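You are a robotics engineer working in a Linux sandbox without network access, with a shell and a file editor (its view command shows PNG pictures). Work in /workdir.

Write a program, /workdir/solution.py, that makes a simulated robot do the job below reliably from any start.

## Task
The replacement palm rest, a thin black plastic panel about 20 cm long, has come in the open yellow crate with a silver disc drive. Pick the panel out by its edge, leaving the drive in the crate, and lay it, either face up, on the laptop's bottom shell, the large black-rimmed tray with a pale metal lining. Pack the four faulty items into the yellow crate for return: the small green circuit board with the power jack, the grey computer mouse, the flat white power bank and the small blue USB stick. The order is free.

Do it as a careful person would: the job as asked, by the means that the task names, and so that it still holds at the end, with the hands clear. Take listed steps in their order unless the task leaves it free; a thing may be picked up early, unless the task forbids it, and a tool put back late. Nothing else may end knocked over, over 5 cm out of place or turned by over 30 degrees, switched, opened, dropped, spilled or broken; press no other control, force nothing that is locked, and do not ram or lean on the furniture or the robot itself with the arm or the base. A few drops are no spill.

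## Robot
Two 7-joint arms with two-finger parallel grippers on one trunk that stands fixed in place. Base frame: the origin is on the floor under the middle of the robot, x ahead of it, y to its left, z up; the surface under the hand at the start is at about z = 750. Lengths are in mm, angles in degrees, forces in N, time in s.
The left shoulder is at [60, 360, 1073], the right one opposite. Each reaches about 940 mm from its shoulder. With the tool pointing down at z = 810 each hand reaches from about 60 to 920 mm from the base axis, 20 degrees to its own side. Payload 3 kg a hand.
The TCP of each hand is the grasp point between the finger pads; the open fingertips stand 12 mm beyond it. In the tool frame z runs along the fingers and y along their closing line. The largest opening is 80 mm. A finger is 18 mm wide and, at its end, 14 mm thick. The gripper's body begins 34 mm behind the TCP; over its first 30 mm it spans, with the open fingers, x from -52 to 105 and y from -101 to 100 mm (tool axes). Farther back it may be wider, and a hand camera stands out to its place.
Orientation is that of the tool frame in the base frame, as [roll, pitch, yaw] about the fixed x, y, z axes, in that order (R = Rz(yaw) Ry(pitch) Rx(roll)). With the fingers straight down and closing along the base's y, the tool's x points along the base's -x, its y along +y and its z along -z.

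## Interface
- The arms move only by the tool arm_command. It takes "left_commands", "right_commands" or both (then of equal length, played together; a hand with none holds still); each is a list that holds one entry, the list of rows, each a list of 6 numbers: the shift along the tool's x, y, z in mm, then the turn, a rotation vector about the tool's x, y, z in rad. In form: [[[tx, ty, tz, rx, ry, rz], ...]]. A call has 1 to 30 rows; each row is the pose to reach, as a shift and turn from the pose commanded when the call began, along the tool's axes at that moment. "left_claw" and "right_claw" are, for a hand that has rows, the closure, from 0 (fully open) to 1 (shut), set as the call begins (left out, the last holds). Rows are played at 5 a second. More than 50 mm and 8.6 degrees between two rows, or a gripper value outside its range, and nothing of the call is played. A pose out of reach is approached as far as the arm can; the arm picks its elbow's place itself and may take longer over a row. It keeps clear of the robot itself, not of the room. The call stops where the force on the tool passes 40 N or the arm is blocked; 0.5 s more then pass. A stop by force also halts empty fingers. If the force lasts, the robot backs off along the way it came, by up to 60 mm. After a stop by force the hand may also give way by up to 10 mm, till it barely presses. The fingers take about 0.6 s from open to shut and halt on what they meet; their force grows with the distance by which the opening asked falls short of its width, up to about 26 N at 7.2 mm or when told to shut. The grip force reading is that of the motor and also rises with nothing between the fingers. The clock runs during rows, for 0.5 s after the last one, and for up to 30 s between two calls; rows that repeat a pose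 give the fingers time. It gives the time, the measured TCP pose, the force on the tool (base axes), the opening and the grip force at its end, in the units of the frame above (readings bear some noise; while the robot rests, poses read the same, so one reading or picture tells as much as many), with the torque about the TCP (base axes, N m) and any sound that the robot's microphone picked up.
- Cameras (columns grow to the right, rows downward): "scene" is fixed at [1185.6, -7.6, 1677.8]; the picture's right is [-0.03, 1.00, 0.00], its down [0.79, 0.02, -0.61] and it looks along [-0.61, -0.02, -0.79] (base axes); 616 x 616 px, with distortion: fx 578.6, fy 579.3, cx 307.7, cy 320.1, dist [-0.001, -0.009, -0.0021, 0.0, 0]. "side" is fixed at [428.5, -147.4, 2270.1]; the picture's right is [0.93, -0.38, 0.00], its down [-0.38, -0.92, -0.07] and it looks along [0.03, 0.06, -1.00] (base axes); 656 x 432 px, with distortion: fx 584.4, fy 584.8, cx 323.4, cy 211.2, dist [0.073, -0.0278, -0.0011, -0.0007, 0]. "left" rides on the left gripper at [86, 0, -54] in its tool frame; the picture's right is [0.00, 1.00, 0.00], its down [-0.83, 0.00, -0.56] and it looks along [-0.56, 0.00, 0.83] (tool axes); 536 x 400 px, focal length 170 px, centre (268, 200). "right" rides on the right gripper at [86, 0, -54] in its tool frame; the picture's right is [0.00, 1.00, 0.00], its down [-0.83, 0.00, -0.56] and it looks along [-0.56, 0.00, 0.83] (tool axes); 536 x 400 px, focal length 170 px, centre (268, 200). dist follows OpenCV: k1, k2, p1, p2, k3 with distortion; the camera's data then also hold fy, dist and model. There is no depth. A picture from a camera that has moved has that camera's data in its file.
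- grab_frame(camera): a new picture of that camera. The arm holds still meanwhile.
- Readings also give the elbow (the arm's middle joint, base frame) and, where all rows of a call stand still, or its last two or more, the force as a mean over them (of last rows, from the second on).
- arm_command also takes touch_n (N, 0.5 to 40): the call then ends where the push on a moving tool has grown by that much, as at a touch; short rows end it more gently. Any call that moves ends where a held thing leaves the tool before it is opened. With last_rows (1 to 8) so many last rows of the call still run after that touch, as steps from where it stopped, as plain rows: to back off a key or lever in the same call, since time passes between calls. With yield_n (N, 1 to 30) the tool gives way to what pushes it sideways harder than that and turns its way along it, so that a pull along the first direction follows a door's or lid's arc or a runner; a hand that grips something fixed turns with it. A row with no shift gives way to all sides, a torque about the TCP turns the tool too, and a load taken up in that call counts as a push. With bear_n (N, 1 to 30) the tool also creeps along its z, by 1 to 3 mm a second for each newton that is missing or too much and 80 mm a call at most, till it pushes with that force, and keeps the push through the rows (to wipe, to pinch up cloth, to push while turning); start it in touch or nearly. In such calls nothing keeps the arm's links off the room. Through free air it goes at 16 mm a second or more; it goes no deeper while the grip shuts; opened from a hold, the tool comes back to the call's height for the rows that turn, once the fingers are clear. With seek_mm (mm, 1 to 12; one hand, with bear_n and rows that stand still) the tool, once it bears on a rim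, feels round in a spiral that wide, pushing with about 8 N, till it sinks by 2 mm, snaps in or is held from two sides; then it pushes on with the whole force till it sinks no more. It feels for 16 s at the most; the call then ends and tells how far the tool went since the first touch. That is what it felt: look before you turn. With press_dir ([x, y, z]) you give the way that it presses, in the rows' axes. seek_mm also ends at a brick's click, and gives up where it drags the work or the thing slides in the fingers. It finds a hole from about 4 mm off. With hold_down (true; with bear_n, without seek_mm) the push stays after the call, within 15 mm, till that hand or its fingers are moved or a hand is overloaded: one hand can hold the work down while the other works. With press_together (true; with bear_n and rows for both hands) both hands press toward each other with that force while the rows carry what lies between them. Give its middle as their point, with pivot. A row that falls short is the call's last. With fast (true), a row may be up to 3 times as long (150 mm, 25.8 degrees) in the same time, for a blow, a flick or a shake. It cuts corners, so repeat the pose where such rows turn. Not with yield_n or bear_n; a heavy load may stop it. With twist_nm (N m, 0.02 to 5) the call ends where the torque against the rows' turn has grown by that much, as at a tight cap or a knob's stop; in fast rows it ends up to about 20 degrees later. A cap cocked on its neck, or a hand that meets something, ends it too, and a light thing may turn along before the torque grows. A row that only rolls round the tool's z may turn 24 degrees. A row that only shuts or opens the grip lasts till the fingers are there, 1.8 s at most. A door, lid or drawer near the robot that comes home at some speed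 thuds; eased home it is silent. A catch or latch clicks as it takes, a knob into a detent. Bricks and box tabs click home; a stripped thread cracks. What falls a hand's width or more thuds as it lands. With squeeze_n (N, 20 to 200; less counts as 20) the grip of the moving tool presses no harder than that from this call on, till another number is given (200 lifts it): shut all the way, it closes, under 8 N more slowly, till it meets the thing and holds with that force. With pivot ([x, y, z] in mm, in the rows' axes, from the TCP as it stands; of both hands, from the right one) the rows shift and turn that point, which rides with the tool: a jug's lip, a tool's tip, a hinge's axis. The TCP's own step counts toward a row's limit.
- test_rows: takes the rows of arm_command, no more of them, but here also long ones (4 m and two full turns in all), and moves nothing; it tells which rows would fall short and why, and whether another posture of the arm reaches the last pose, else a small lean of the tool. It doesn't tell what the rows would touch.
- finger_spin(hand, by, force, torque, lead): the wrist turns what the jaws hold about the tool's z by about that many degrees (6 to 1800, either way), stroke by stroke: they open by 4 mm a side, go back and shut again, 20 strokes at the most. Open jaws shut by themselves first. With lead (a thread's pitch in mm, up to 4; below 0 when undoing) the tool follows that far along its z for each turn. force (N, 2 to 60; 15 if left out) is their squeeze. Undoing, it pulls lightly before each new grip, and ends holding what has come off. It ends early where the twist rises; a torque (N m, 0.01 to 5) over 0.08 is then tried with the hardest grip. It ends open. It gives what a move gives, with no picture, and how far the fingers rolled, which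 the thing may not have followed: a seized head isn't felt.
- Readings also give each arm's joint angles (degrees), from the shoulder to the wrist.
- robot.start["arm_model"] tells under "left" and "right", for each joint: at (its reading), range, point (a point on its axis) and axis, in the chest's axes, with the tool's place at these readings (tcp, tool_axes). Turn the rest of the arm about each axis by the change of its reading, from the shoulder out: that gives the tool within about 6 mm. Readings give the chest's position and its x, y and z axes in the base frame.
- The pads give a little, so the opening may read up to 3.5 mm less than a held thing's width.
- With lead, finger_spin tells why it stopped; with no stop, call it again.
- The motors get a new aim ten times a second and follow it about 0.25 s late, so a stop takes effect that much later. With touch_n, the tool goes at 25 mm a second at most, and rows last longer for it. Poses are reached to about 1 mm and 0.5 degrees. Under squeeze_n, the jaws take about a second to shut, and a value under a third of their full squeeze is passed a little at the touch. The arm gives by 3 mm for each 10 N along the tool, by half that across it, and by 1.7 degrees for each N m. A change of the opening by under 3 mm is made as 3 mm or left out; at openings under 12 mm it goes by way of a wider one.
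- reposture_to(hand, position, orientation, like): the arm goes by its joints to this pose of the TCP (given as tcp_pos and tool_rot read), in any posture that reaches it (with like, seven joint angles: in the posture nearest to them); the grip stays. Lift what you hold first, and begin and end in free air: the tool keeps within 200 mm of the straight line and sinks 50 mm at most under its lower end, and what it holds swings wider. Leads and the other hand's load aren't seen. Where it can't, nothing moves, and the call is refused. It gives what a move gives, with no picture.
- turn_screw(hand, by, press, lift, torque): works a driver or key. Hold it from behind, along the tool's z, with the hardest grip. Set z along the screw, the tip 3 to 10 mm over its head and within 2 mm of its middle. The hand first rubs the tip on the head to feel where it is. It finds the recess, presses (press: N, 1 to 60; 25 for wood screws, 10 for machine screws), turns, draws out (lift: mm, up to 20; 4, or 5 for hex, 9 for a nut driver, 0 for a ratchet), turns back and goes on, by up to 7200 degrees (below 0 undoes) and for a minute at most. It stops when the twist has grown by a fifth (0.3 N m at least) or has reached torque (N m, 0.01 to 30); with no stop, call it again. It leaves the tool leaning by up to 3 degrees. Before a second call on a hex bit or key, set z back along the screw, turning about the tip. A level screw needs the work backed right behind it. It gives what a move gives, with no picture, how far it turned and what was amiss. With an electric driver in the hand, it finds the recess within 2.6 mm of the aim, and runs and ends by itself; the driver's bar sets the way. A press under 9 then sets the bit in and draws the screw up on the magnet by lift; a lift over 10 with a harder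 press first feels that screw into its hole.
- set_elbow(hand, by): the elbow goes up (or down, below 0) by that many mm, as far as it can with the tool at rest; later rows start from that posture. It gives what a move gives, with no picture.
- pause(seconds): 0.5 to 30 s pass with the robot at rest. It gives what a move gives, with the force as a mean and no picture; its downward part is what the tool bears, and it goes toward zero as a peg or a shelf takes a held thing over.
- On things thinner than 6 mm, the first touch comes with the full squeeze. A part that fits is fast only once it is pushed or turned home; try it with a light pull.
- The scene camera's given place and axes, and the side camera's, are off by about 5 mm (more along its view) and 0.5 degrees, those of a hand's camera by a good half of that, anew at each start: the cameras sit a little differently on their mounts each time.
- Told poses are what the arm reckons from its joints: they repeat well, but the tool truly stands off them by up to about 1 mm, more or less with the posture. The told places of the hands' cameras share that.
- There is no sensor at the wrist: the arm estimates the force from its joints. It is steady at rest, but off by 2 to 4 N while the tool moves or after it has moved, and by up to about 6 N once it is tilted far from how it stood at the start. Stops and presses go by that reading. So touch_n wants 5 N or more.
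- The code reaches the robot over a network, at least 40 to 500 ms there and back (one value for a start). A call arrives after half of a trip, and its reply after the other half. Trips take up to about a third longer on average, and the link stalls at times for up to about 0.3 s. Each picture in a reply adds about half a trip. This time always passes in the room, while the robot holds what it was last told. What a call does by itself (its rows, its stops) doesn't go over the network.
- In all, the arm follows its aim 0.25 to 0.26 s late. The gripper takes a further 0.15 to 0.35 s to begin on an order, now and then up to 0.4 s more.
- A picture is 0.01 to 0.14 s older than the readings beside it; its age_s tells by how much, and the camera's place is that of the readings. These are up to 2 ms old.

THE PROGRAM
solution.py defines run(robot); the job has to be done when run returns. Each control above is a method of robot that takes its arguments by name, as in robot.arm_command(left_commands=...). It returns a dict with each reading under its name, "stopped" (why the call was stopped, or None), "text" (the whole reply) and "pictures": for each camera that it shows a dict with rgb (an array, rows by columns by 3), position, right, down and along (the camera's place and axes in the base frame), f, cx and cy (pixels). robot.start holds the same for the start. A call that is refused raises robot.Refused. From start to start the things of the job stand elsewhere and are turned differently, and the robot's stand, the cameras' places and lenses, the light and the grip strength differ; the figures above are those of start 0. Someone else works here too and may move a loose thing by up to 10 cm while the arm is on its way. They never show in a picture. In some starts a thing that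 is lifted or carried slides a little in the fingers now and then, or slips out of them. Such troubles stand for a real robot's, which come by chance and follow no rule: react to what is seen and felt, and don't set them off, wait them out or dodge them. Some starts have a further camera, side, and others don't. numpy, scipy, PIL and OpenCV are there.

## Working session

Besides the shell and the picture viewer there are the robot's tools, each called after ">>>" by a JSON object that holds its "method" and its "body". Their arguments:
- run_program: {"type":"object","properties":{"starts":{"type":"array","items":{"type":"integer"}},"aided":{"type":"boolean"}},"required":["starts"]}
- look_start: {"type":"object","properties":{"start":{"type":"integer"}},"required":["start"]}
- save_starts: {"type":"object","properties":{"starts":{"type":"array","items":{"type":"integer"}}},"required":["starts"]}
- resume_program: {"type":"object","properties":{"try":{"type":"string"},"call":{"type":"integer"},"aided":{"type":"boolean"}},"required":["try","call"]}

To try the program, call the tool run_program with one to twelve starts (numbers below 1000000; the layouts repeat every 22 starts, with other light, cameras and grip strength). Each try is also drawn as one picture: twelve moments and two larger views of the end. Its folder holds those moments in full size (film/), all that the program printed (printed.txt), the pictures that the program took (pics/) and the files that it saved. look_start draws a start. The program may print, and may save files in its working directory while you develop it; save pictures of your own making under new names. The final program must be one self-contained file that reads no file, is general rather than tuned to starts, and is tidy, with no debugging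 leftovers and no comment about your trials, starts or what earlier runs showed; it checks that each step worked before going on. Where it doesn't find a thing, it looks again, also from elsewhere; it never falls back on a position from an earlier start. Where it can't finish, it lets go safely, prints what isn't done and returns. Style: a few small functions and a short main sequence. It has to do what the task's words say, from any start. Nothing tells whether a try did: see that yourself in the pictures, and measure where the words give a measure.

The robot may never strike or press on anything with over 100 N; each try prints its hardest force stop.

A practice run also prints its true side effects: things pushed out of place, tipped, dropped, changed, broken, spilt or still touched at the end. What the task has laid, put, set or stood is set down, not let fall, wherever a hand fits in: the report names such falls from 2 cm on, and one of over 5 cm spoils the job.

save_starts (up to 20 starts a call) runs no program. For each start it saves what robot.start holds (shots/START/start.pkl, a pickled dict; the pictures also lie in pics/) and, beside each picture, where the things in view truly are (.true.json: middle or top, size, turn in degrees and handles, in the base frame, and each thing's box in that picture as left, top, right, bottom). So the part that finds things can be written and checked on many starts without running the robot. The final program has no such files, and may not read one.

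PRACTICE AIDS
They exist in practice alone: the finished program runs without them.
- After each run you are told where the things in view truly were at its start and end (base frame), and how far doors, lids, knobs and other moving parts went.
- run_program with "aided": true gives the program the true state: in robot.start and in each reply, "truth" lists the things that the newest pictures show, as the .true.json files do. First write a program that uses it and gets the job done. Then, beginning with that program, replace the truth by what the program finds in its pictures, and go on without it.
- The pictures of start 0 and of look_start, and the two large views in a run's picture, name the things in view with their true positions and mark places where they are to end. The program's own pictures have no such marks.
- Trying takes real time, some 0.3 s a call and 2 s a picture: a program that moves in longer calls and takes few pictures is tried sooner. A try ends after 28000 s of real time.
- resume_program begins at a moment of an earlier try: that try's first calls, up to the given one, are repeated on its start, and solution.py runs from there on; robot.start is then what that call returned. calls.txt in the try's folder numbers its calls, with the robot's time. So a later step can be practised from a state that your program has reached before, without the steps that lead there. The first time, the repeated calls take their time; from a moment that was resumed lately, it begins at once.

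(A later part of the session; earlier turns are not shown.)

```bash
cd /workdir; ls; ls src dev; wc -l src/*.py; cat mk
```

```text
dev
mk
pics
runs
shots
solution.py
src
start0
v
dev:
d.py
ds.py
e1.py
e2.py
env.py
expA.py
expB.py
fits.pkl
hook.py
lg
lib0.py
mont.py
mounts.pkl
off.py
rv.py
t1.py
t10.py
t11.py
t12.py
t13.py
t14.py
t15.py
t16.py
t17.py
t18.py
t19.py
t2.py
t20.py
t21.py
t3.py
t4.py
t5.py
t6.py
t6.txt
t7.py
t8.py
t9.py
tab.py
vis.py

src:
a_geom.py
b_view.py
c_find.py
d_flat.py
e_arm.py
f_panel.py
g_pack.py
h_main.py
  120 src/a_geom.py
   61 src/b_view.py
  195 src/c_find.py
  104 src/d_flat.py
  245 src/e_arm.py
  215 src/f_panel.py
  155 src/g_pack.py
  214 src/h_main.py
 1309 total
#!/bin/bash
cd /workdir; cat "$@" > solution.py
```

```bash
cd /workdir; cat src/a_geom.py src/b_view.py src/c_find.py
```

```text
"""Lay the palm rest on the laptop shell and pack the four faulty items into the crate.

Lengths are in mm and angles in degrees, in the robot's base frame unless stated otherwise.
A pose is a 4 x 4 matrix; the geometry works on single poses and on arrays of them alike.
"""
import contextlib
import functools
import itertools
from dataclasses import dataclass, field, replace

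import cv2
import numpy as np
from numpy.linalg import inv, norm
from scipy import ndimage
from scipy.spatial.transform import Rotation

X, Y, Z = np.eye(3)
TABLE = 750.0


class Setback(Exception):
    """A step did not work."""


class NoWay(Setback):
    """Neither arm can do a step as things stand."""


class Slip(Setback):
    """A thing has left the fingers."""


# ---------------------------------------------------------------- geometry

def unit(v):
    return v / norm(v, axis=-1, keepdims=True)


def grid(*axes):
    return np.stack(np.meshgrid(*axes, indexing='ij'), -1).astype(float)


def combinations(*axes):
    """All combinations of the given values, as one array for each of them."""
    return grid(*axes).reshape(-1, len(axes)).T


def turn(axis, angle):
    vectors = np.radians(angle)[..., None] * axis
    return Rotation.from_rotvec(vectors.reshape(-1, 3)).as_matrix().reshape(*vectors.shape, 3)


def pose(position=(0, 0, 0), axes=np.eye(3)):
    T = np.zeros((*np.broadcast_shapes(np.shape(position)[:-1], np.shape(axes)[:-2]), 4, 4))
    T[..., :3, :3], T[..., :3, 3], T[..., 3, 3] = axes, position, 1
    return T


def shift(x=0, y=0, z=0):
    return pose(np.stack(np.broadcast_arrays(x, y, z), -1))


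def spin(axis, angle):
    return pose(axes=turn(axis, angle))


def raised(T, height):
    """The pose moved straight up to that height, unless it is there already."""
    return shift(z=np.maximum(height - T[..., 2, 3], 0)) @ T


def apply(T, points):
    points = np.asarray(points, float)
    return points @ T[..., :3, :3].swapaxes(-1, -2) + (T[:3, 3] if T.ndim == 2 else T[..., None, :3, 3])


def nudge(step):
    """The pose of a shift and a rotation vector, six numbers in mm and degrees."""
    return pose(step[..., :3], turn(step[..., 3:], 1))


def offset(A, B):
    """The shift and rotation vector that lead from A to B, in A's axes."""
    D = inv(A) @ B
    turns = Rotation.from_matrix(D[..., :3, :3].reshape(-1, 3, 3)).as_rotvec(degrees=True)
    return np.concatenate([D[..., :3, 3], turns.reshape(D.shape[:-2] + (3,))], -1)


def blend(A, B, count):
    """That many even steps from A to B, along a new axis."""
    return A[..., None, :, :] @ nudge(offset(A, B)[..., None, :] * np.arange(1, count + 1)[:, None] / count)


def path_through(keys, step, angle):
    """The poses on the way through the key poses, at most step mm and angle degrees apart."""
    legs = [keys[0][None]]
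    for A, B in zip(keys, keys[1:]):
        legs.append(blend(A, B, int(max(norm(offset(A, B).reshape(2, 3), axis=1) / [step, angle])) + 1))
    return np.concatenate(legs)


def block(low, high, frame=np.eye(4)):
    """A solid between two corners in a frame: the pose of its middle, and its half sizes."""
    return frame @ pose(np.add(low, high) / 2), abs(np.subtract(high, low)) / 2


def clearance(poses, parts, solids):
    """For each pose of a body made of blocks along its axes, its least gap to the solids (by separating axes)."""
    middles, halves = np.array([T[:3, 3] for T, _ in parts]), np.array([half for _, half in parts])
    back, least = inv(poses), np.full(poses.shape[:-2], 50.0)
    for T, half in solids:
        beyond = abs(apply(inv(T), poses[..., :3, 3])) - half
        near = norm(beyond.clip(0), axis=-1) < norm(abs(middles) + halves, axis=1).max() + least
        local = back[near] @ T
        sides = local[:, :3, :3].swapaxes(1, 2)
        crossed = np.cross(np.eye(3)[:, None], sides[:, None]).reshape(-1, 9, 3)
        axes = unit(np.concatenate([0 * sides + np.eye(3), sides, crossed], 1) + 1e-9)
        gaps = abs(axes @ (local[:, :3, 3:] - middles.T)) - abs(axes) @ halves.T - abs(axes @ local[:, :3, :3]) @ half[:, None]
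        least[near] = np.minimum(least[near], gaps.max(1).min(1))
    return least

# ---------------------------------------------------------------- pictures

def edge_of(profile):
    """Where a row of brightness values falls most steeply, to a fraction of a pixel."""
    fall = -np.diff(ndimage.gaussian_filter1d(profile, 0.7))
    i = np.argmax(fall[1:-1]) + 1
    return i + 0.5 + 0.5 * (fall[i - 1] - fall[i + 1]) / min(fall[i - 1] - 2 * fall[i] + fall[i + 1], -1e-6)


def camera_mount(pictures):
    """How a hand's camera sits off its told place, from where it shows the open fingers' black pads."""
    grey = np.max([picture['rgb'] for picture in pictures], 0).mean(2)
    inner, top = [], []
    for half in (grey[:, 267::-1], grey[:, 268:]):
        column = 45 + int(edge_of(half[255:266, 45:85].mean(0)))
        top.append(228 + edge_of(half[228:266, column + 8:column + 18].mean(1)))
        inner.append(45.5 + edge_of(half[round(top[-1]) + 11:round(top[-1]) + 17, 45:85].mean(0)))
    forward = 106 * (1 - 64.2 / np.mean(inner))
    mount = np.array([(inner[0] - inner[1]) * (106 - forward) / 340,
                      28.5 - (np.mean(top) - 199.5) * (97 - forward) / 170, forward, 0, 0, (top[0] - top[1]) / 3])
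    return mount if np.all(abs(mount) < [10, 10, 18, 1, 1, 1.2]) else np.zeros(6)


class View:
    """A picture from a hand camera, with its place and its colours relative to the white bench mat."""

    def __init__(self, picture, mount):
        self.focal, self.centre = picture['f'], np.array([picture['cx'], picture['cy']]) - 0.5
        axes = np.column_stack([picture[k] for k in ('right', 'down', 'along')])
        self.pose = pose(picture['position'], axes) @ nudge(mount)
        self.eye = self.pose[:3, 3]
        rgb = np.asarray(picture['rgb'], np.float32)
        self.clear = np.ones(rgb.shape[:2], np.float32)
        self.clear[314:] = self.clear[238:, 140:212] = self.clear[238:, 324:396] = 0
        self.clear[270:, 70:212] = self.clear[270:, 324:466] = 0
        flat = (grid(*map(np.arange, rgb.shape[:2]))[..., ::-1] - self.centre) / self.focal
        self.rays = np.dstack([flat, np.ones(rgb.shape[:2])]) @ self.pose[:3, :3].T
        self.ground = self.eye + self.rays * (TABLE - self.eye[2]) / np.minimum(self.rays[..., 2:], -1e-3)
        on_bench = (abs(self.ground[..., 0] - 650) < 450) & (abs(self.ground[..., 1]) < 600) & (self.clear > 0)
        pale = rgb[on_bench & (rgb.min(2) > 0.7 * rgb.max(2))]
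        low, high = np.percentile(pale.sum(1), [60, 92])
        self.rgb = rgb / pale[(pale.sum(1) >= low) & (pale.sum(1) <= high)].mean(0)
        self.hue, self.sat, self.light = cv2.split(cv2.cvtColor(cv2.GaussianBlur(self.rgb, None, 0.6), cv2.COLOR_RGB2HSV))
        self.yellow = (abs(self.hue - 45) < 9) & (self.sat > 0.4) & (self.light > 0.15)
        self.dark = (self.light < 0.42) & (self.sat * self.light < 0.08)
        self.black = (self.light < 0.7) & (self.sat * self.light < 0.08) & (ndimage.gaussian_filter(self.rgb @ [0, 1, -1], 1) < 0.015)
        self.grey = (self.light < 0.85) & (self.sat < 0.2) | self.dark
        rimmed = ndimage.binary_fill_holes(cv2.morphologyEx(self.dark.astype(np.uint8), cv2.MORPH_CLOSE, np.ones((13, 13))))
        self.framed = rimmed & (self.sat < 0.2) | self.dark

    def project(self, points):
        local = (points - self.eye) @ self.pose[:3, :3]
        return self.centre + self.focal * local[..., :2] / np.maximum(local[..., 2:], 1e-3)

    def sample(self, image, points):
        pixels = np.clip(self.project(points), -9, 9999).astype(np.float32)
        rows = pixels.reshape(len(pixels), -1, 2)
        values = cv2.remap(np.asarray(image, np.float32), rows, None, cv2.INTER_LINEAR)
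        return values.reshape(pixels.shape[:-1] + image.shape[2:])


# ---------------------------------------------------------------- finding the crate and the panel

# Crate axes: x across, y toward the back wall, origin under its middle on the bench.
CRATE_X, CRATE_Y, CRATE_RIM, CRATE_FRONT, CRATE_FLOOR = 75.0, 117.5, 125.0, 66.0, 4.0
CRATE_CORNERS = np.vstack([grid([-71.5, 71.5], [-115, 115], [0]).reshape(-1, 3),
                           grid([-73.5, 73.5], [-116.3, 116.3], [CRATE_RIM]).reshape(-1, 3)])
CRATE_INSIDE = 70.5
CRATE_WALLS = [([CRATE_INSIDE, -CRATE_Y, 0], [CRATE_X, CRATE_Y, CRATE_RIM]), ([-CRATE_INSIDE, -CRATE_Y, 0], [-CRATE_X, CRATE_Y, CRATE_RIM]),
               ([-CRATE_X, 109, 0], [CRATE_X, CRATE_Y, CRATE_RIM]), ([-CRATE_X, -CRATE_Y, 0], [CRATE_X, -113, CRATE_FRONT + 8])]
# Panel axes: origin in the middle of the plain face; the other face has lips along -x and +y.
PANEL_X, PANEL_Y, PANEL_THICK, PANEL_LIP = 88.5, 101.3, 9.0, 13.0
PANEL_OUTLINE = np.array([[PANEL_X, -PANEL_Y], [PANEL_X, PANEL_Y], [-46, PANEL_Y], [-PANEL_X, 70], [-PANEL_X, -PANEL_Y]])
PANEL_CORNERS = np.vstack([np.c_[PANEL_OUTLINE, [0] * 5], np.c_[PANEL_OUTLINE, [PANEL_THICK] + [PANEL_LIP] * 4]])
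PANEL = [block([-PANEL_X, -PANEL_Y, 0], [PANEL_X, 70, PANEL_THICK]), block([-46, 70, 0], [PANEL_X, PANEL_Y, PANEL_THICK]),
         block([-67, 70, 0], [-46, 86, PANEL_THICK])]
PANEL_LIP_EDGES = np.array([[[85, 94.5, 12], [-45, 94.5, 12]], [[-77.5, 30, 12], [-77.5, -100, 12]]])
PANEL_WINDOW = np.array([[37, -35, 5], [37, 13, 5], [-27, 13, 5], [-27, -35, 5]])[[[0, 1], [1, 2], [2, 3], [3, 0]]]


def border(start, end, outward, count, width=0):
    """Points along an edge, each with the way out of the body and the width of a strip of other colour inside it."""
    return np.c_[np.linspace(start, end, count), np.tile([*unit(np.array(outward, float)), width], (count, 1))]


def crate_depth(crate, view):
    """For each pixel, the depth at which its ray first meets a wall of the crate."""
    start, rays = apply(inv(crate), view.eye), view.rays @ crate[:3, :3]
    depth = np.full(rays.shape[:2], 1e4)
    for axis, place, top in ((0, -CRATE_X, CRATE_RIM), (0, CRATE_X, CRATE_RIM), (1, CRATE_Y, CRATE_RIM), (1, -CRATE_Y, CRATE_FRONT)):
        far = (place - start[axis]) / (rays[..., axis] + 1e-9)
        hit = start + far[..., None] * rays
        meets = (far > 0) & (abs(hit[..., 1 - axis]) < (CRATE_Y, CRATE_X)[axis]) & (abs(hit[..., 2] - top / 2) < top / 2)
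        depth = np.where(meets, np.minimum(far, depth), depth)
    return depth


def border_scores(views, layers, borders, places, turns, reach):
    """For many poses, how well a body's colour lies just inside its borders and the background just outside."""
    axes = turns.as_matrix().transpose(0, 2, 1)
    inner, outer = (places[:, None] + (borders[:, :3] + borders[:, 3:6] * step) @ axes for step in (-reach - borders[:, 6:], reach))
    scores = 0
    for view, layer in zip(views, layers):
        body, _, gap, depth = view.sample(layer, inner).transpose(2, 0, 1)
        seen = (inner - view.eye) @ view.pose[:3, 2] < depth
        scores = scores + (seen * (body * view.sample(layer[..., 1], outer) - gap)).mean(1) / len(views)
    lowest = (places[:, 2:] + axes[..., 2] @ borders[:, :3].T).min(1)
    return scores - 0.01 * np.maximum(TABLE - 2 - lowest, 0)


def likely_poses(views, layers, borders, poses, spread, tribes=6, start=1.0):
    """Breed the best of many guessed poses, in several tribes; gives each tribe's best, the very best first."""
    random, layers = np.random.default_rng(0), [np.float32(layer) for layer in layers]
    places, turns = poses[:, :3, 3], Rotation.from_matrix(poses[:, :3, :3])
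    for scale in np.geomspace(start, 0.12, int(12 * start)):
        scores = border_scores(views, layers, borders, places, turns, 2 + 22 * scale).reshape(tribes, -1)
        best = np.argsort(-scores)[:, :int(5 + 20 * scale)] + np.arange(tribes)[:, None] * scores.shape[1]
        found = [pose(places[i], turns[i].as_matrix()) for i in best[np.argsort(-scores.max(1)), 0]]
        parents = best[:, np.arange(250) % best.shape[1]].ravel()
        steps = random.normal(size=(tribes, 250, 6)) * spread * scale
        steps[:, :best.shape[1]] = 0
        steps = steps.reshape(-1, 6)
        places, turns = places[parents] + steps[:, :3], Rotation.from_rotvec(steps[:, 3:], degrees=True) * turns[parents]
    return found


def silhouette(view, corners):
    """The edges that bound a convex body in a view, as pairs of corners."""
    hull = cv2.convexHull(view.project(corners).astype(np.float32), returnPoints=False)[:, 0]
    return np.c_[hull, np.roll(hull, -1)]


def edge_steps(view, image, ends, reach):
    """Along straight edges: points, their normals in the picture, and how far off and how strongly the image changes."""
    share = (np.arange(14)[:, None] + 0.5) / 14
    points = (ends[:, :1] * (1 - share) + ends[:, 1:] * share).reshape(-1, 3)
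    side = np.repeat(view.project(ends[:, 1]) - view.project(ends[:, 0]), 14, 0)
    normals = unit(side @ [[0, -1], [1, 0]] + 1e-9)
    steps = np.arange(-reach - 1, reach + 1.1, 0.25)
    probes = (view.project(points)[:, None] + steps[:, None] * normals[:, None]).astype(np.float32)
    values = cv2.remap(image, probes, None, cv2.INTER_LINEAR)
    change = norm(values[:, 8:, 1:] - values[:, :-8, 1:], axis=2)
    peak = np.maximum(change - 0.7 * change.max(1, keepdims=True), 0) + 1e-9
    strength = np.clip(change.max(1) / 0.2 - 0.3, 0, 1) * (values[..., 0].min(1) > 0.9)
    return points, normals, peak @ steps[4:-4] / peak.sum(1), strength * np.minimum(norm(side, axis=1) / 70, 1)


def fit_edges(views, images, depths, edges, T, free):
    """Move a body until its edges lie on those in the images; gives the pose and how much edge then fits per view."""
    moves = np.eye(6)[free]
    for reach in (4, 3, 2, 2, 1.5, 1.5):
        slopes, gaps, weights, nudged = [], [], [], [T @ nudge(move) @ inv(T) for move in moves]
        for view, image, depth in zip(views, images, depths):
            points, normals, gap, strength = edge_steps(view, image, apply(T, edges(view, T)), reach)
            shifts = view.project(np.array([apply(N, points) for N in nudged])) - view.project(points)
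            slopes.append((shifts * normals).sum(2).T)
            gaps.append(gap)
            weights.append(strength * ((points - view.eye) @ view.pose[:3, 2] < view.sample(depth, points)))
        slope, gap, weight = map(np.concatenate, (slopes, gaps, weights))
        weight = weight / (1 + (gap / reach) ** 2) ** 2
        T = T @ nudge(np.linalg.solve(slope.T * weight @ slope + 0.05 * np.eye(len(free)), slope.T * weight @ gap) @ moves)
    return T, weight.sum() / len(views)


def crate_edges(view, T):
    ends = CRATE_CORNERS[silhouette(view, apply(T, CRATE_CORNERS))]
    in_front = np.all(ends[..., 1] < 0, 1)
    ends[in_front & np.all(ends[..., 2] > 0, 1)] *= [0.8, 1, CRATE_FRONT / CRATE_RIM]
    return ends[~in_front | np.any(ends[..., 2] > 0, 1)]


def panel_edges(window, view, T):
    ends = np.vstack([PANEL_CORNERS[silhouette(view, apply(T, PANEL_CORNERS))], *window[:, None]])
    facing = unit(apply(inv(T), view.eye))[2] > 0.4
    return np.vstack([ends, PANEL_LIP_EDGES]) if facing else ends


def fit_crate(views, guess):
    images = [np.dstack([view.clear, 1.5 * np.clip((view.rgb[..., 1] - view.rgb[..., 2]) / view.light.clip(0.1), 0, 0.6)]) for view in views]
    depths = [1e4 * cv2.erode(np.float32(~view.framed), np.ones((5, 5))) for view in views]
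    return fit_edges(views, images, depths, crate_edges, guess, [0, 1, 5])


def find_crate(views):
    """The pose and support of the open box whose outline parts yellow from the background in all views."""
    borders = [border([-50, 116, 125], [50, 116, 125], Y + Z, 6), border([-50, 115, 0], [50, 115, 0], Y - Z, 4),
               border([-50, -115, 66], [50, -115, 66], Z - Y, 6)]
    for s in (-1, 1):
        borders += [border([73 * s, -95, 125], [73 * s, 95, 125], s * X + Z, 9), border([72 * s, -95, 0], [72 * s, 95, 0], s * X - Z, 5),
                    border([72 * s, 115, 25], [72 * s, 115, 100], s * X + Y, 3), border([72 * s, -115, 20], [72 * s, -115, 55], s * X - Y, 2)]
    layers = [np.dstack([view.yellow, ~(view.yellow | view.dark), 0.3 * ~(view.yellow | view.framed), 1e4 * view.clear]) * view.clear[..., None] for view in views]
    random = np.random.default_rng(0)
    poses = pose(random.uniform([200, -400, TABLE], [750, 400, TABLE], (9000, 3)), turn(Z, random.uniform(0, 360, 9000)))
    guesses = likely_poses(views, layers, np.vstack(borders), poses, [14, 14, 0, 0, 0, 10])
    return max((fit_crate(views, guess @ spin(Z, half)) for guess in guesses[:3] for half in (0, 180)), key=lambda fit: fit[1])


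def gap_to_crate(crate, panels):
    return abs(clearance(panels, PANEL, [block(low, high, crate) for low, high in CRATE_WALLS]))


def resting_poses(crate, count=60000):
    """Random poses of the panel: lying on the crate's rim, or standing on an edge and leaning on a wall."""
    random = np.random.default_rng(0)
    flat = random.random(count) < 0.05
    tilt, quarter = np.where(flat, 0, random.uniform(35, 90, count)), random.integers(4, size=count)
    yaw = np.where(flat, random.uniform(0, 360, count), 90 * random.integers(4, size=count) + random.normal(0, 12, count))
    turns = Rotation.from_euler('ZXZ', np.c_[yaw, tilt, 90 * quarter], degrees=True)
    turns = turns * Rotation.from_euler('x', 180 * random.integers(2, size=count), degrees=True)
    height = np.where(flat, CRATE_RIM + 2, np.where(quarter % 2, PANEL_X, PANEL_Y) * np.sin(np.radians(tilt)) + 4)
    places = np.c_[random.uniform(-140, 140, count), random.uniform(-160, 160, count), height]
    poses = crate @ pose(places, turns.as_matrix())
    return poses[np.sort(np.argsort(gap_to_crate(crate, poses))[:count // 4])]


def fit_panel(views, layers, poses, window, merit):
    """From many guesses, the pose and support of the thin plate whose outline parts black from the background in all views."""
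    borders = np.vstack([border([88, -82, 5], [88, 82, 5], X, 9), border([-70, -101, 5], [70, -101, 5], -Y, 8),
                         border([-40, 101, 5], [70, 101, 5], Y, 7, 7), border([-88, -82, 5], [-88, 60, 5], -X, 8, 10),
                         border([-75, 80, 5], [-58, 92, 5], Y - X, 2, 8), *(border(A, B, np.cross(Z, B - A), 6)[1:-1] for A, B in window)])
    images, depths = [np.dstack([view.clear, np.sqrt(view.rgb)]) for view in views], [np.float32(layer[..., 3]) for layer in layers]
    edges = functools.partial(panel_edges, window)
    guesses = likely_poses(views, layers, borders, poses, [8, 8, 6, 5, 5, 7])
    fits = [fit_edges(views, images, depths, edges, guess, range(6)) for guess in guesses]
    for _ in range(2):
        best = max(fits, key=merit)[0]
        twins = np.array([best @ pose(5 * Z) @ spin(Z, yaw) @ spin(X, flip) @ pose(-5 * Z) for yaw in (0, 90, 180, 270) for flip in (0, 180)])
        bred = likely_poses(views, layers, borders, twins, [6, 6, 6, 3, 3, 3], 8, 0.5)
        fits += [fit_edges(views, images, depths, edges, guess, range(6)) for guess in [*twins, *bred, *best @ shift([-8, 8, 0, 0], [0, 0, -8, 8])]]
    return max(fits, key=merit)


def find_panel(views, crate):
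    """The pose and support of the panel on, in or at the crate."""
    def merit(fit):
        lowest = apply(fit[0], PANEL_CORNERS)[:, 2].min() - TABLE
        return fit[1] - 0.7 * np.clip(min(abs(lowest - 2), abs(lowest - CRATE_RIM)) - 5, 0, 15) - np.clip(gap_to_crate(crate, fit[0][None])[0] - 8, 0, 15)

    layers = [np.dstack([0.4 * view.framed + 0.6 * view.dark, ~view.framed, 0.5 * ~(view.framed | view.grey), crate_depth(crate, view)])
              * view.clear[..., None] for view in views]
    panel, support = fit_panel(views, layers, resting_poses(crate), PANEL_WINDOW[:0], merit)
    middle = apply(panel, 4.5 * Z)
    if abs(panel[2, 2]) > 0.996 and abs(middle[2] - TABLE - CRATE_RIM - 4.5) < 7:
        level = Rotation.align_vectors([np.sign(panel[2, 2]) * Z], [panel[:3, 2]])[0].as_matrix() @ panel[:3, :3]
        panel = pose([*middle[:2], TABLE + CRATE_RIM + 4.5], level) @ pose(-4.5 * Z)
    return panel, support


def find_fallen_panel(views, crate, spot):
    """The pose and support of the panel that lies near a spot, flat or tilted on other things."""
    random = np.random.default_rng(0)
    places = random.uniform([-60, -60, TABLE], [60, 60, TABLE + 90], (12000, 3)) + [*spot, 0]
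    angles = np.c_[random.uniform(0, 360, 12000), random.normal(0, 18, (12000, 2)) + random.integers(2, size=(12000, 1)) * [0, 180]]
    layers = [np.dstack([view.black, ~view.black, 0.5 * ~view.black, crate_depth(crate, view)]) * view.clear[..., None] for view in views]
    return fit_panel(views, layers, pose(places, Rotation.from_euler('ZYX', angles, degrees=True).as_matrix()), PANEL_WINDOW, lambda fit: fit[1])
```

```bash
cd /workdir; cat src/d_flat.py src/e_arm.py
```

```text
# ---------------------------------------------------------------- finding flat things

@dataclass(frozen=True)
class Shape:
    """A thing as seen from above: a rounded rectangle (x along its length) at some level, and its colour."""
    name: str
    length: float
    width: float
    height: float
    radius: float
    level: float
    sure: float
    colour: object
    plug: float = 0

    def solid(self, place):
        reach = self.length / 2 + self.plug
        return block([-reach, -self.width / 2, 0], [reach, self.width / 2, self.height], place)


STICK = Shape('USB stick', 46, 18, 9, 3, 8, 0.47, lambda v: (abs(v.hue - 222) < 20) & (v.sat > 0.18), plug=12)
BOARD = Shape('circuit board', 60, 40, 15, 2, 11, 0.35, lambda v: (abs(v.hue - 145) < 35) & (v.sat > 0.18))
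BANK = Shape('power bank', 140, 68, 16, 9, 12, 0.7, lambda v: (v.sat < 0.07) * np.clip(v.light * 4 - 2.2, 0, 1))
MOUSE = Shape('mouse', 110, 60, 38, 28, 16, 0.33, lambda v: (abs(v.hue - 205) < 40) & (abs(v.sat - 0.08) < 0.06) & (abs(v.light - 0.66) < 0.24))
SHELL = Shape('shell', 335, 235, 35, 4, 33, 0.4, lambda v: (v.sat < 0.25) & (v.light < 0.9) & (v.dark | (abs(v.hue - 65) < 30) & (v.sat > 0.05)))
DRIVE = Shape('drive', 128, 126, 13, 1, 13, 0.3, lambda v: ~v.dark & ~v.yellow)
PALM_REST = Shape('panel', 202, 177, 9, 6, 9, 0.4, lambda v: v.black)
ITEMS = (STICK, BOARD, BANK, MOUSE)
ON_ITS_SIDE = {STICK: replace(STICK, width=9, height=18, level=14), MOUSE: replace(MOUSE, width=34, height=62, radius=16, level=30)}


def plane_maps(views, shape, cells):
    """On a plane's cells: edge directions (as doubled angles, so that their sign drops out) and the shape's colour."""
    sums, weight, size = 0, 1e-3, norm(cells[1, 0] - cells[0, 0])
    for view in views:
        rgb = cv2.GaussianBlur(view.sample(np.sqrt(view.rgb), cells), None, max(1.5 / size, 0.6))
        down, across = np.gradient(rgb, size, axis=(0, 1))
        doubled = np.dstack([(down ** 2 - across ** 2).sum(2), 2 * (down * across).sum(2)])
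        power = (down ** 2 + across ** 2).sum(2)
        clear = cv2.erode(view.sample(view.clear, cells), np.ones((5, 5)))
        rays = cells - view.eye
        trust = clear * (abs(unit(rays) @ unit(np.cross(cells[1, 0] - cells[0, 0], cells[0, 1] - cells[0, 0]))) * 400 / norm(rays, axis=2)) ** 3
        faint = 0.002 if shape is BANK else 0.012
        sums = sums + trust[..., None] * np.dstack([doubled / (power + faint ** 2)[..., None], view.sample(shape.colour(view), cells)])
        weight = weight + trust
    return np.float32(sums / weight[..., None])


def templates(shape, angle, size):
    """The shape, turned by angle, on cells of the given size: its outline's doubled normals, and its area."""
    half = int(np.hypot(shape.length, shape.width) / 2 / size) + 3
    local = size * grid(*[np.arange(-half, half + 1)] * 2) @ turn(Z, angle)[:2, :2]
    beyond = abs(local) - [shape.length / 2 - shape.radius, shape.width / 2 - shape.radius]
    distance = norm(beyond.clip(0), axis=2) + beyond.max(2).clip(None, 0) - shape.radius
    down, across = np.gradient(distance, size)
    line, area = np.exp(-0.5 * (distance / max(0.6 * size, 1.2)) ** 2), distance < -2
    return np.float32(np.dstack([down ** 2 - across ** 2, 2 * down * across]) * (line / line.sum())[..., None]), np.float32(area / area.sum())


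def match_shape(views, shape, plane, span, size, angles, allowed=None):
    """The best place for the shape within span of a plane's origin; gives its pose on the plane and a score up to 1."""
    margin = int(np.hypot(shape.length, shape.width) / 2 / size) + 3
    axes = [size * np.arange(-int(half / size) - margin, int(half / size) + margin + 1) for half in span]
    cells = grid(*axes, [0])[:, :, 0]
    maps = plane_maps(views, shape, apply(plane, cells + shape.level * Z))
    cells, best = cells[margin:-margin, margin:-margin], (None, -1)
    mask = 1 if allowed is None else allowed(apply(plane, cells))
    for angle in angles:
        line, area = templates(shape, angle, size)
        edge = cv2.matchTemplate(np.ascontiguousarray(maps[..., :2]), line, cv2.TM_CCORR)
        score = mask * edge.clip(0) * cv2.matchTemplate(np.ascontiguousarray(maps[..., 2]), area, cv2.TM_CCORR).clip(0, 0.8) / 0.8
        if score.max() > best[1]:
            best = plane @ pose(cells[np.unravel_index(score.argmax(), score.shape)], turn(Z, angle)), score.max()
    return best


def find_shape(views, shape, plane, span, allowed=None, angles=range(0, 180, 5)):
    rough, _ = match_shape(views, shape, plane, span, 2.0 if shape.length < 100 else 3.0, angles, allowed)
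    return match_shape(views, shape, rough, (8, 8), 1.0, np.arange(-5, 5.1, 1))


def find_lying(views, shape, plane, span, allowed=None):
    """The likeliest place of a thing that lies flat or on its side; with the score and the shape that it has there."""
    lies = [shape, ON_ITS_SIDE[shape]] if shape in ON_ITS_SIDE else [shape]
    find = find_flat_panel if shape is PALM_REST else find_shape
    return max(((*find(views, lie, plane, span, allowed), lie) for lie in lies), key=lambda found: found[1])


def find_flat_panel(views, shape, plane, span, allowed):
    """The best place near a plane's origin, on the bench or on the shell, for a black frame with a window; and its score."""
    best, around = (None, -1), 3 * grid(*[np.arange(-50, 51)] * 2)
    cells = grid(*[np.arange(-half - 150, half + 151, 3) for half in span], [0])[:, :, 0]
    for floor in (plane, shift(z=29) @ plane):
        black = np.ascontiguousarray(plane_maps(views, shape, apply(floor, cells + shape.level * Z))[..., 2])
        places = cells[50:-50, 50:-50]
        for angle in range(0, 180, 3):
            local = abs(around @ turn(Z, angle)[:2, :2])
            window, hole, plate, edge, margin = (np.all(local < half, 2) for half in ([21, 28], [27, 35], [96, 83], [102, 89], [114, 101]))
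            within, frame, outside = (cv2.matchTemplate(black, np.float32(part / part.sum()), cv2.TM_CCORR) for part in (window, plate & ~hole, margin & ~edge))
            score = allowed(apply(floor, places)) * frame ** 3 * (1 - 0.5 * within) * (1 - 0.5 * outside)
            if score.max() > best[1]:
                best = floor @ pose(places[np.unravel_index(score.argmax(), score.shape)], turn(Z, angle)), score.max()
    return best

# ---------------------------------------------------------------- the arms

DOWN = spin(Y, 180)  # fingers down, closing along y, the camera toward -x
BENCH = block([-400, -1500, 600], [1500, 1500, TABLE])
LINK = [block([-55] * 3, [55] * 3)]
CLEAR, HOVER, HIGH, WRIST_REACH = 920, 980, 1120, 685


def hand(opening):
    """The gripper, its camera and the wrist as blocks in the tool's frame."""
    parts = [block([-22, -102, -60], [22, 102, -34]), block([-31, -102, -100], [31, 102, -50]), block([-45, -45, -290], [45, 45, -105]),
             block([-52, -20, -87], [0, 20, -45]), block([75, -20, -100], [110, 20, -50]),
             block([0, -15, -105], [52, 15, -83]), block([52, -15, -105], [75, 15, -75])]
    for side in (-1, 1):
        parts += [block([-9, side * opening / 2, -8], [9, side * (opening / 2 + 15), 12]),
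                  block([-10, side * (opening / 2 + 4), -34], [10, side * (opening / 2 + 27), -8])]
    return parts


class Chain:
    """The kinematics of one arm."""

    def __init__(self, start, name):
        model, chest = start['arm_model'][name], pose(start['chest position'], np.transpose(start['chest axes']))
        self.zero, (self.low, self.high) = np.array(model['at']), np.transpose(model['range'])
        self.points, self.axes = apply(chest, model['point']), unit(model['axis'] @ chest[:3, :3].T)
        self.tool = chest @ pose(model['tcp'], np.transpose(model['tool_axes']))
        side = np.sign(self.points[0, 1])
        self.robot = [block([-220, -30, 700], [-160, 40, 2000]), block([-20, -side * 290, 700], [130, -side * 430, 1000]),
                      block([-40, -side * 250, 1000], [160, -side * 470, 1450]), block([160, -side * 450, 1220], [450, -side * 700, 1600])]
        self.pedestal = block([-20, side * 280, 700], [140, side * 440, 1150])

    def forward(self, joints):
        """The tool's pose, and a point on each joint's axis and that axis."""
        links = pose(self.points) @ spin(self.axes, joints - self.zero) @ pose(-self.points)
        for j in range(1, 7):
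            links[..., j, :, :] = links[..., j - 1, :, :] @ links[..., j, :, :]
        points, axes = ((links[..., :3, :3] @ vectors[..., None])[..., 0] for vectors in (self.points, self.axes))
        return links[..., 6, :, :] @ self.tool, points + links[..., :3, 3], axes

    def lift(self, joints, rise):
        """The shift that takes the hand up by that much, and as far toward the shoulder as the arm's reach then demands."""
        points, rise = self.forward(joints)[1], np.maximum(rise, 0)
        arm = points[4] - points[1]
        beyond = (norm(arm[:2]) - np.sqrt(WRIST_REACH ** 2 - (arm[2] + rise) ** 2)).clip(0)
        return pose(np.multiply.outer(rise, Z) - np.multiply.outer(beyond, unit(arm * [1, 1, 0])))

    def step(self, joints, target, pull=0):
        """The least change of the joints toward a pose, with a pull away from their limits where the pose leaves it free."""
        tool, points, axes = self.forward(joints)
        turns = np.cross(tool[..., :3, :3], target[..., :3, :3], axis=-2).sum(-1) / 2
        error = np.degrees(np.concatenate([(target - tool)[..., :3, 3] / 300, turns], -1))[..., None]
        slopes = np.concatenate([np.cross(axes, tool[..., None, :3, 3] - points) / 300, axes], -1)
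        jacobian = slopes.swapaxes(-1, -2)
        drift = -pull * ((2 * joints - self.high - self.low) / (self.high - self.low))[..., None] ** 3
        change = drift + slopes @ np.linalg.solve(jacobian @ slopes + 1e-3 * np.eye(6), error - jacobian @ drift)
        return np.clip(joints + change[..., 0].clip(-30, 30), self.low, self.high)

    def postures(self, targets):
        """For each pose, several attempts at joint angles that reach it."""
        joints = self.zero + np.random.default_rng(0).uniform(-1, 1, (12, 7)) * [50, 30, 50, 15, 130, 60, 150]
        joints = joints.clip(self.low, self.high)
        for target in np.moveaxis(blend(self.forward(joints)[0], targets[:, None], 14), 2, 0):
            joints = self.step(joints + 0 * target[..., 0, :1], target, 8)
        return self.step(self.step(joints, targets[:, None]), targets[:, None])

    def strain(self, joints, paths, solids):
        """How awkward it is to follow each path from its joint angles, infinite if it can't be done; and the last angles."""
        track = []
        for target in paths.swapaxes(0, 1):
            joints = self.step(self.step(joints, target), target)
            track.append(joints)
        track = np.stack(track, 1)
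        tools, points, _ = self.forward(track)
        margin = np.minimum(track - self.low - [0, 0, 0, 15, 0, 42, 0], self.high - track).min((1, 2))
        able = (margin > 8) & (abs(tools - paths)[..., :3, :].max((1, 2, 3)) < 1)
        elbow, wrist = points[able, ::2, 3], points[able, ::2, 4]
        links = pose(np.stack([wrist, 0.75 * wrist + 0.25 * elbow, 0.5 * (wrist + elbow), elbow], -2))
        room = np.full(len(paths), -1.0)
        room[able] = np.minimum.reduce([clearance(links, LINK, solids + self.robot).min((1, 2)),
                                        clearance(links[:, :, 0], LINK, [self.pedestal]).min(1),
                                        clearance(tools[able, ::2], hand(80), self.robot + [self.pedestal]).min(1)])
        travel = abs(np.diff(track, axis=1)).max(2)
        cost = 0.5 * (28 - margin).clip(0) + 0.3 * (50 - room) + 0.02 * travel.sum(1) + (travel - 14).clip(0).sum(1)
        cost += 0.03 * (1250 - points[:, :, 3, 2].min(1)).clip(0) + 0.2 * (abs(track[..., 2]).max(1) - 60).clip(0)
        return np.where(room > 10, cost, np.inf), joints


class Arm:
    """One arm of the robot, with its gripper and its camera."""

    def __init__(self, robot, name):
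        self.robot, self.name, self.state = robot, name, robot.start
        self.chain, self.side, self.mount = Chain(robot.start, name), 1 if name == 'left' else -1, np.zeros(6)
        self.other, self.way_back, self.claw, self.doubt = None, None, 80, 0

    def reading(self, key):
        return np.array(self.state[f'{self.name}_{key}'])

    @property
    def pose(self):
        return pose(self.reading('tcp_pos'), Rotation.from_euler('xyz', self.reading('tool_rot'), degrees=True).as_matrix())

    @property
    def width(self):
        return float(self.reading('gripper_width'))

    def command(self, poses, claw=None, **options):
        if claw is not None:
            self.claw, options[f'{self.name}_claw'] = claw, 1 - claw / 80
        rows = offset(self.pose, poses) * np.repeat([1, np.radians(1)], 3)
        self.state = self.robot.arm_command(**{f'{self.name}_commands': [rows.tolist()]}, **options)

    def follow(self, keys, step=35, angle=7, **options):
        """Move through the poses; it is a setback to be stopped or to fall short."""
        path = path_through([self.pose, *keys], step, angle)[1:]
        for poses in np.array_split(path, 1 + len(path) // 25):
            self.command(poses, **options)
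            if self.state['stopped']:
                kind = Slip if 'left the tool' in self.state['stopped'] else Setback
                raise kind(f"the {self.name} arm was stopped: {self.state['stopped']}")
            if np.any(abs(offset(self.pose, poses[-1])) > [8, 8, 8, 4, 4, 4]):
                raise Setback(f'the {self.name} arm fell short')

    def nearest(self, path):
        return norm(offset(path, self.pose), axis=1).argmin()

    def feel(self, keys):
        """Move gently through the poses; tells whether the hand touched something, twice in one place."""
        path, stops = path_through([self.pose, *keys], 8, 3), []
        while len(stops) < 2 or len(stops) < 6 and norm(offset(*stops[-2:])) > 2.5:
            try:
                self.follow(path[min(self.nearest(path) + 1, len(path) - 1):], 12, 5, touch_n=6)
                return False
            except Setback:
                if 'as was asked' not in (self.state['stopped'] or ''):
                    raise
                stops.append(self.pose)
        return True

    def grip(self, opening):
        """Open or shut the fingers to that width; gives the width that they come to."""
        self.command(np.array([self.pose] * 6), claw=opening)
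        return self.width

    def lifted(self, height):
        return self.chain.lift(self.reading('joint angles'), height - self.pose[2, 3]) @ self.pose

    def ratings(self, paths, solids):
        """For each path: the cost of the arm's best way to it and along it, and the posture to take, if it needs a new one."""
        count, joints = len(paths), self.reading('joint angles')
        top = self.lifted(paths[:, 0, 2, 3])
        ways = np.concatenate([blend(self.pose, top, 8), blend(top, paths[:, 0], 24)], 1)
        detour, arrivals = self.chain.strain(np.tile(joints, (count, 1)), ways, [])
        postures = np.concatenate([arrivals[:, None], self.chain.postures(paths[:, 0])], 1)
        cost = np.c_[0.3 * detour, 8 + 0.03 * abs(postures[:, 1:] - joints).max(2)]
        able = np.isfinite(cost) & (abs(self.chain.forward(postures)[0] - paths[:, :1]).max((2, 3)) < 1)
        cost[~able] = np.inf
        cost[able] += self.chain.strain(postures[able], paths[np.nonzero(able)[0]], solids)[0]
        return [(row.min(), options[row.argmin()] if row.argmin() else None) for row, options in zip(cost, postures)]

    def travel(self, target, posture):
        """Go high over the bench to a pose: straight, or by way of a new posture."""
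        high = target if posture is None else self.chain.lift(posture, max(70, HIGH - target[2, 3])) @ target
        if high[2, 3] > self.pose[2, 3] + 3:
            self.follow([self.lifted(high[2, 3])])
        if posture is not None:
            angles = Rotation.from_matrix(high[:3, :3]).as_euler('xyz', degrees=True)
            try:
                self.state = self.robot.reposture_to(hand=self.name, position=high[:3, 3].tolist(), orientation=angles.tolist(), like=posture.tolist())
            except self.robot.Refused as refusal:
                raise Setback(f'the {self.name} arm has no way: {refusal}')
        self.follow([target])

    def park(self):
        rest = shift(330, self.side * 570, 1240) @ DOWN
        if norm(offset(self.pose, rest)) > 10:
            self.travel(rest, self.ratings(rest[None, None], [])[0][1])

    def let_go(self):
        """Set down whatever the hand holds, back along its way or else straight below, and draw the hand clear."""
        holding = self.claw < 80 and self.grip(self.claw) > self.claw + 4
        if holding and self.way_back is not None:
            self.follow([self.pose, *self.way_back[self.nearest(self.way_back):-1]], 25)
            self.feel(self.way_back[-1:])
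        elif holding:
            self.feel([shift(z=TABLE + 15 - self.pose[2, 3]) @ self.pose])
        if holding:
            self.grip(min(self.width + 16, 80))
        if holding or self.pose[2, 3] < CLEAR:
            self.follow([self.pose @ shift(z=-15), raised(self.pose @ shift(z=-15), CLEAR)], 20)
        if self.claw < 80:
            self.grip(80)

    def picture(self):
        return self.robot.grab_frame(camera=self.name)['pictures'][self.name]

    def view(self):
        return View(self.picture(), self.mount)


def evened(paths):
    """Paths of different lengths as one array, each held at its end."""
    length = max(map(len, paths))
    return np.array([path[np.arange(length).clip(0, len(path) - 1)] for path in paths])


def best_ways(arms, paths, costs, solids):
    """The paths that one of the arms can follow, as (cost, number of the path, arm, posture), the best first."""
    ways, order = [], [n for n in np.argsort(costs) if np.isfinite(costs[n])]
    while order and not (ways and min(way[0] for way in ways) < costs[order[0]] + 8):
        batch, order = order[:24], order[24:]
        for arm in arms:
            ratings = arm.ratings(evened([paths[n] for n in batch]), solids)
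            ways += [(costs[n] + cost, n, arm, posture) for n, (cost, posture) in zip(batch, ratings) if np.isfinite(cost)]
    return sorted(ways, key=lambda way: way[0])


def approach(arms, paths, costs, solids):
    """Bring an arm to the beginning of the best path that it can follow; gives the arm and the number of the path."""
    costs = costs + arms[0].doubt * np.random.default_rng(arms[0].doubt).random(len(costs))
    for _, n, arm, _ in best_ways(arms, paths, costs, solids)[:6]:
        arm.other.park()
        try:
            arm.travel(paths[n][0], arm.ratings(paths[n][None], solids)[0][1])
            if np.isfinite(arm.chain.strain(arm.reading('joint angles')[None], paths[n][None], solids)[0][0]):
                return arm, n
        except Setback:
            if arm.state['stopped']:
                raise
    raise NoWay('no arm can get there')


def viewpoints(target, distance, elevation, azimuth):
    """Tool poses whose camera looks at the target from that distance, that far down and in that direction."""
    aim = pose(target) @ spin(Z, azimuth) @ spin(Y, np.asarray(elevation) - 56.0) @ DOWN
    return aim @ pose(-distance * np.array([-0.56, 0, 0.83]) - [86, 0, -54])


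def aim(arm, target, distance, elevation, azimuth):
    """Point the arm's camera at the target, as nearly in the given way as the arm can."""
    more, aside = combinations([0, -10, 8, -20, -28], [0, -20, 20, -45, 45])
    poses = raised(viewpoints(target, distance, elevation + more, azimuth + aside), 990)
    approach([arm], poses[:, None], 0.6 * abs(more) + 0.4 * abs(aside), [BENCH])
```

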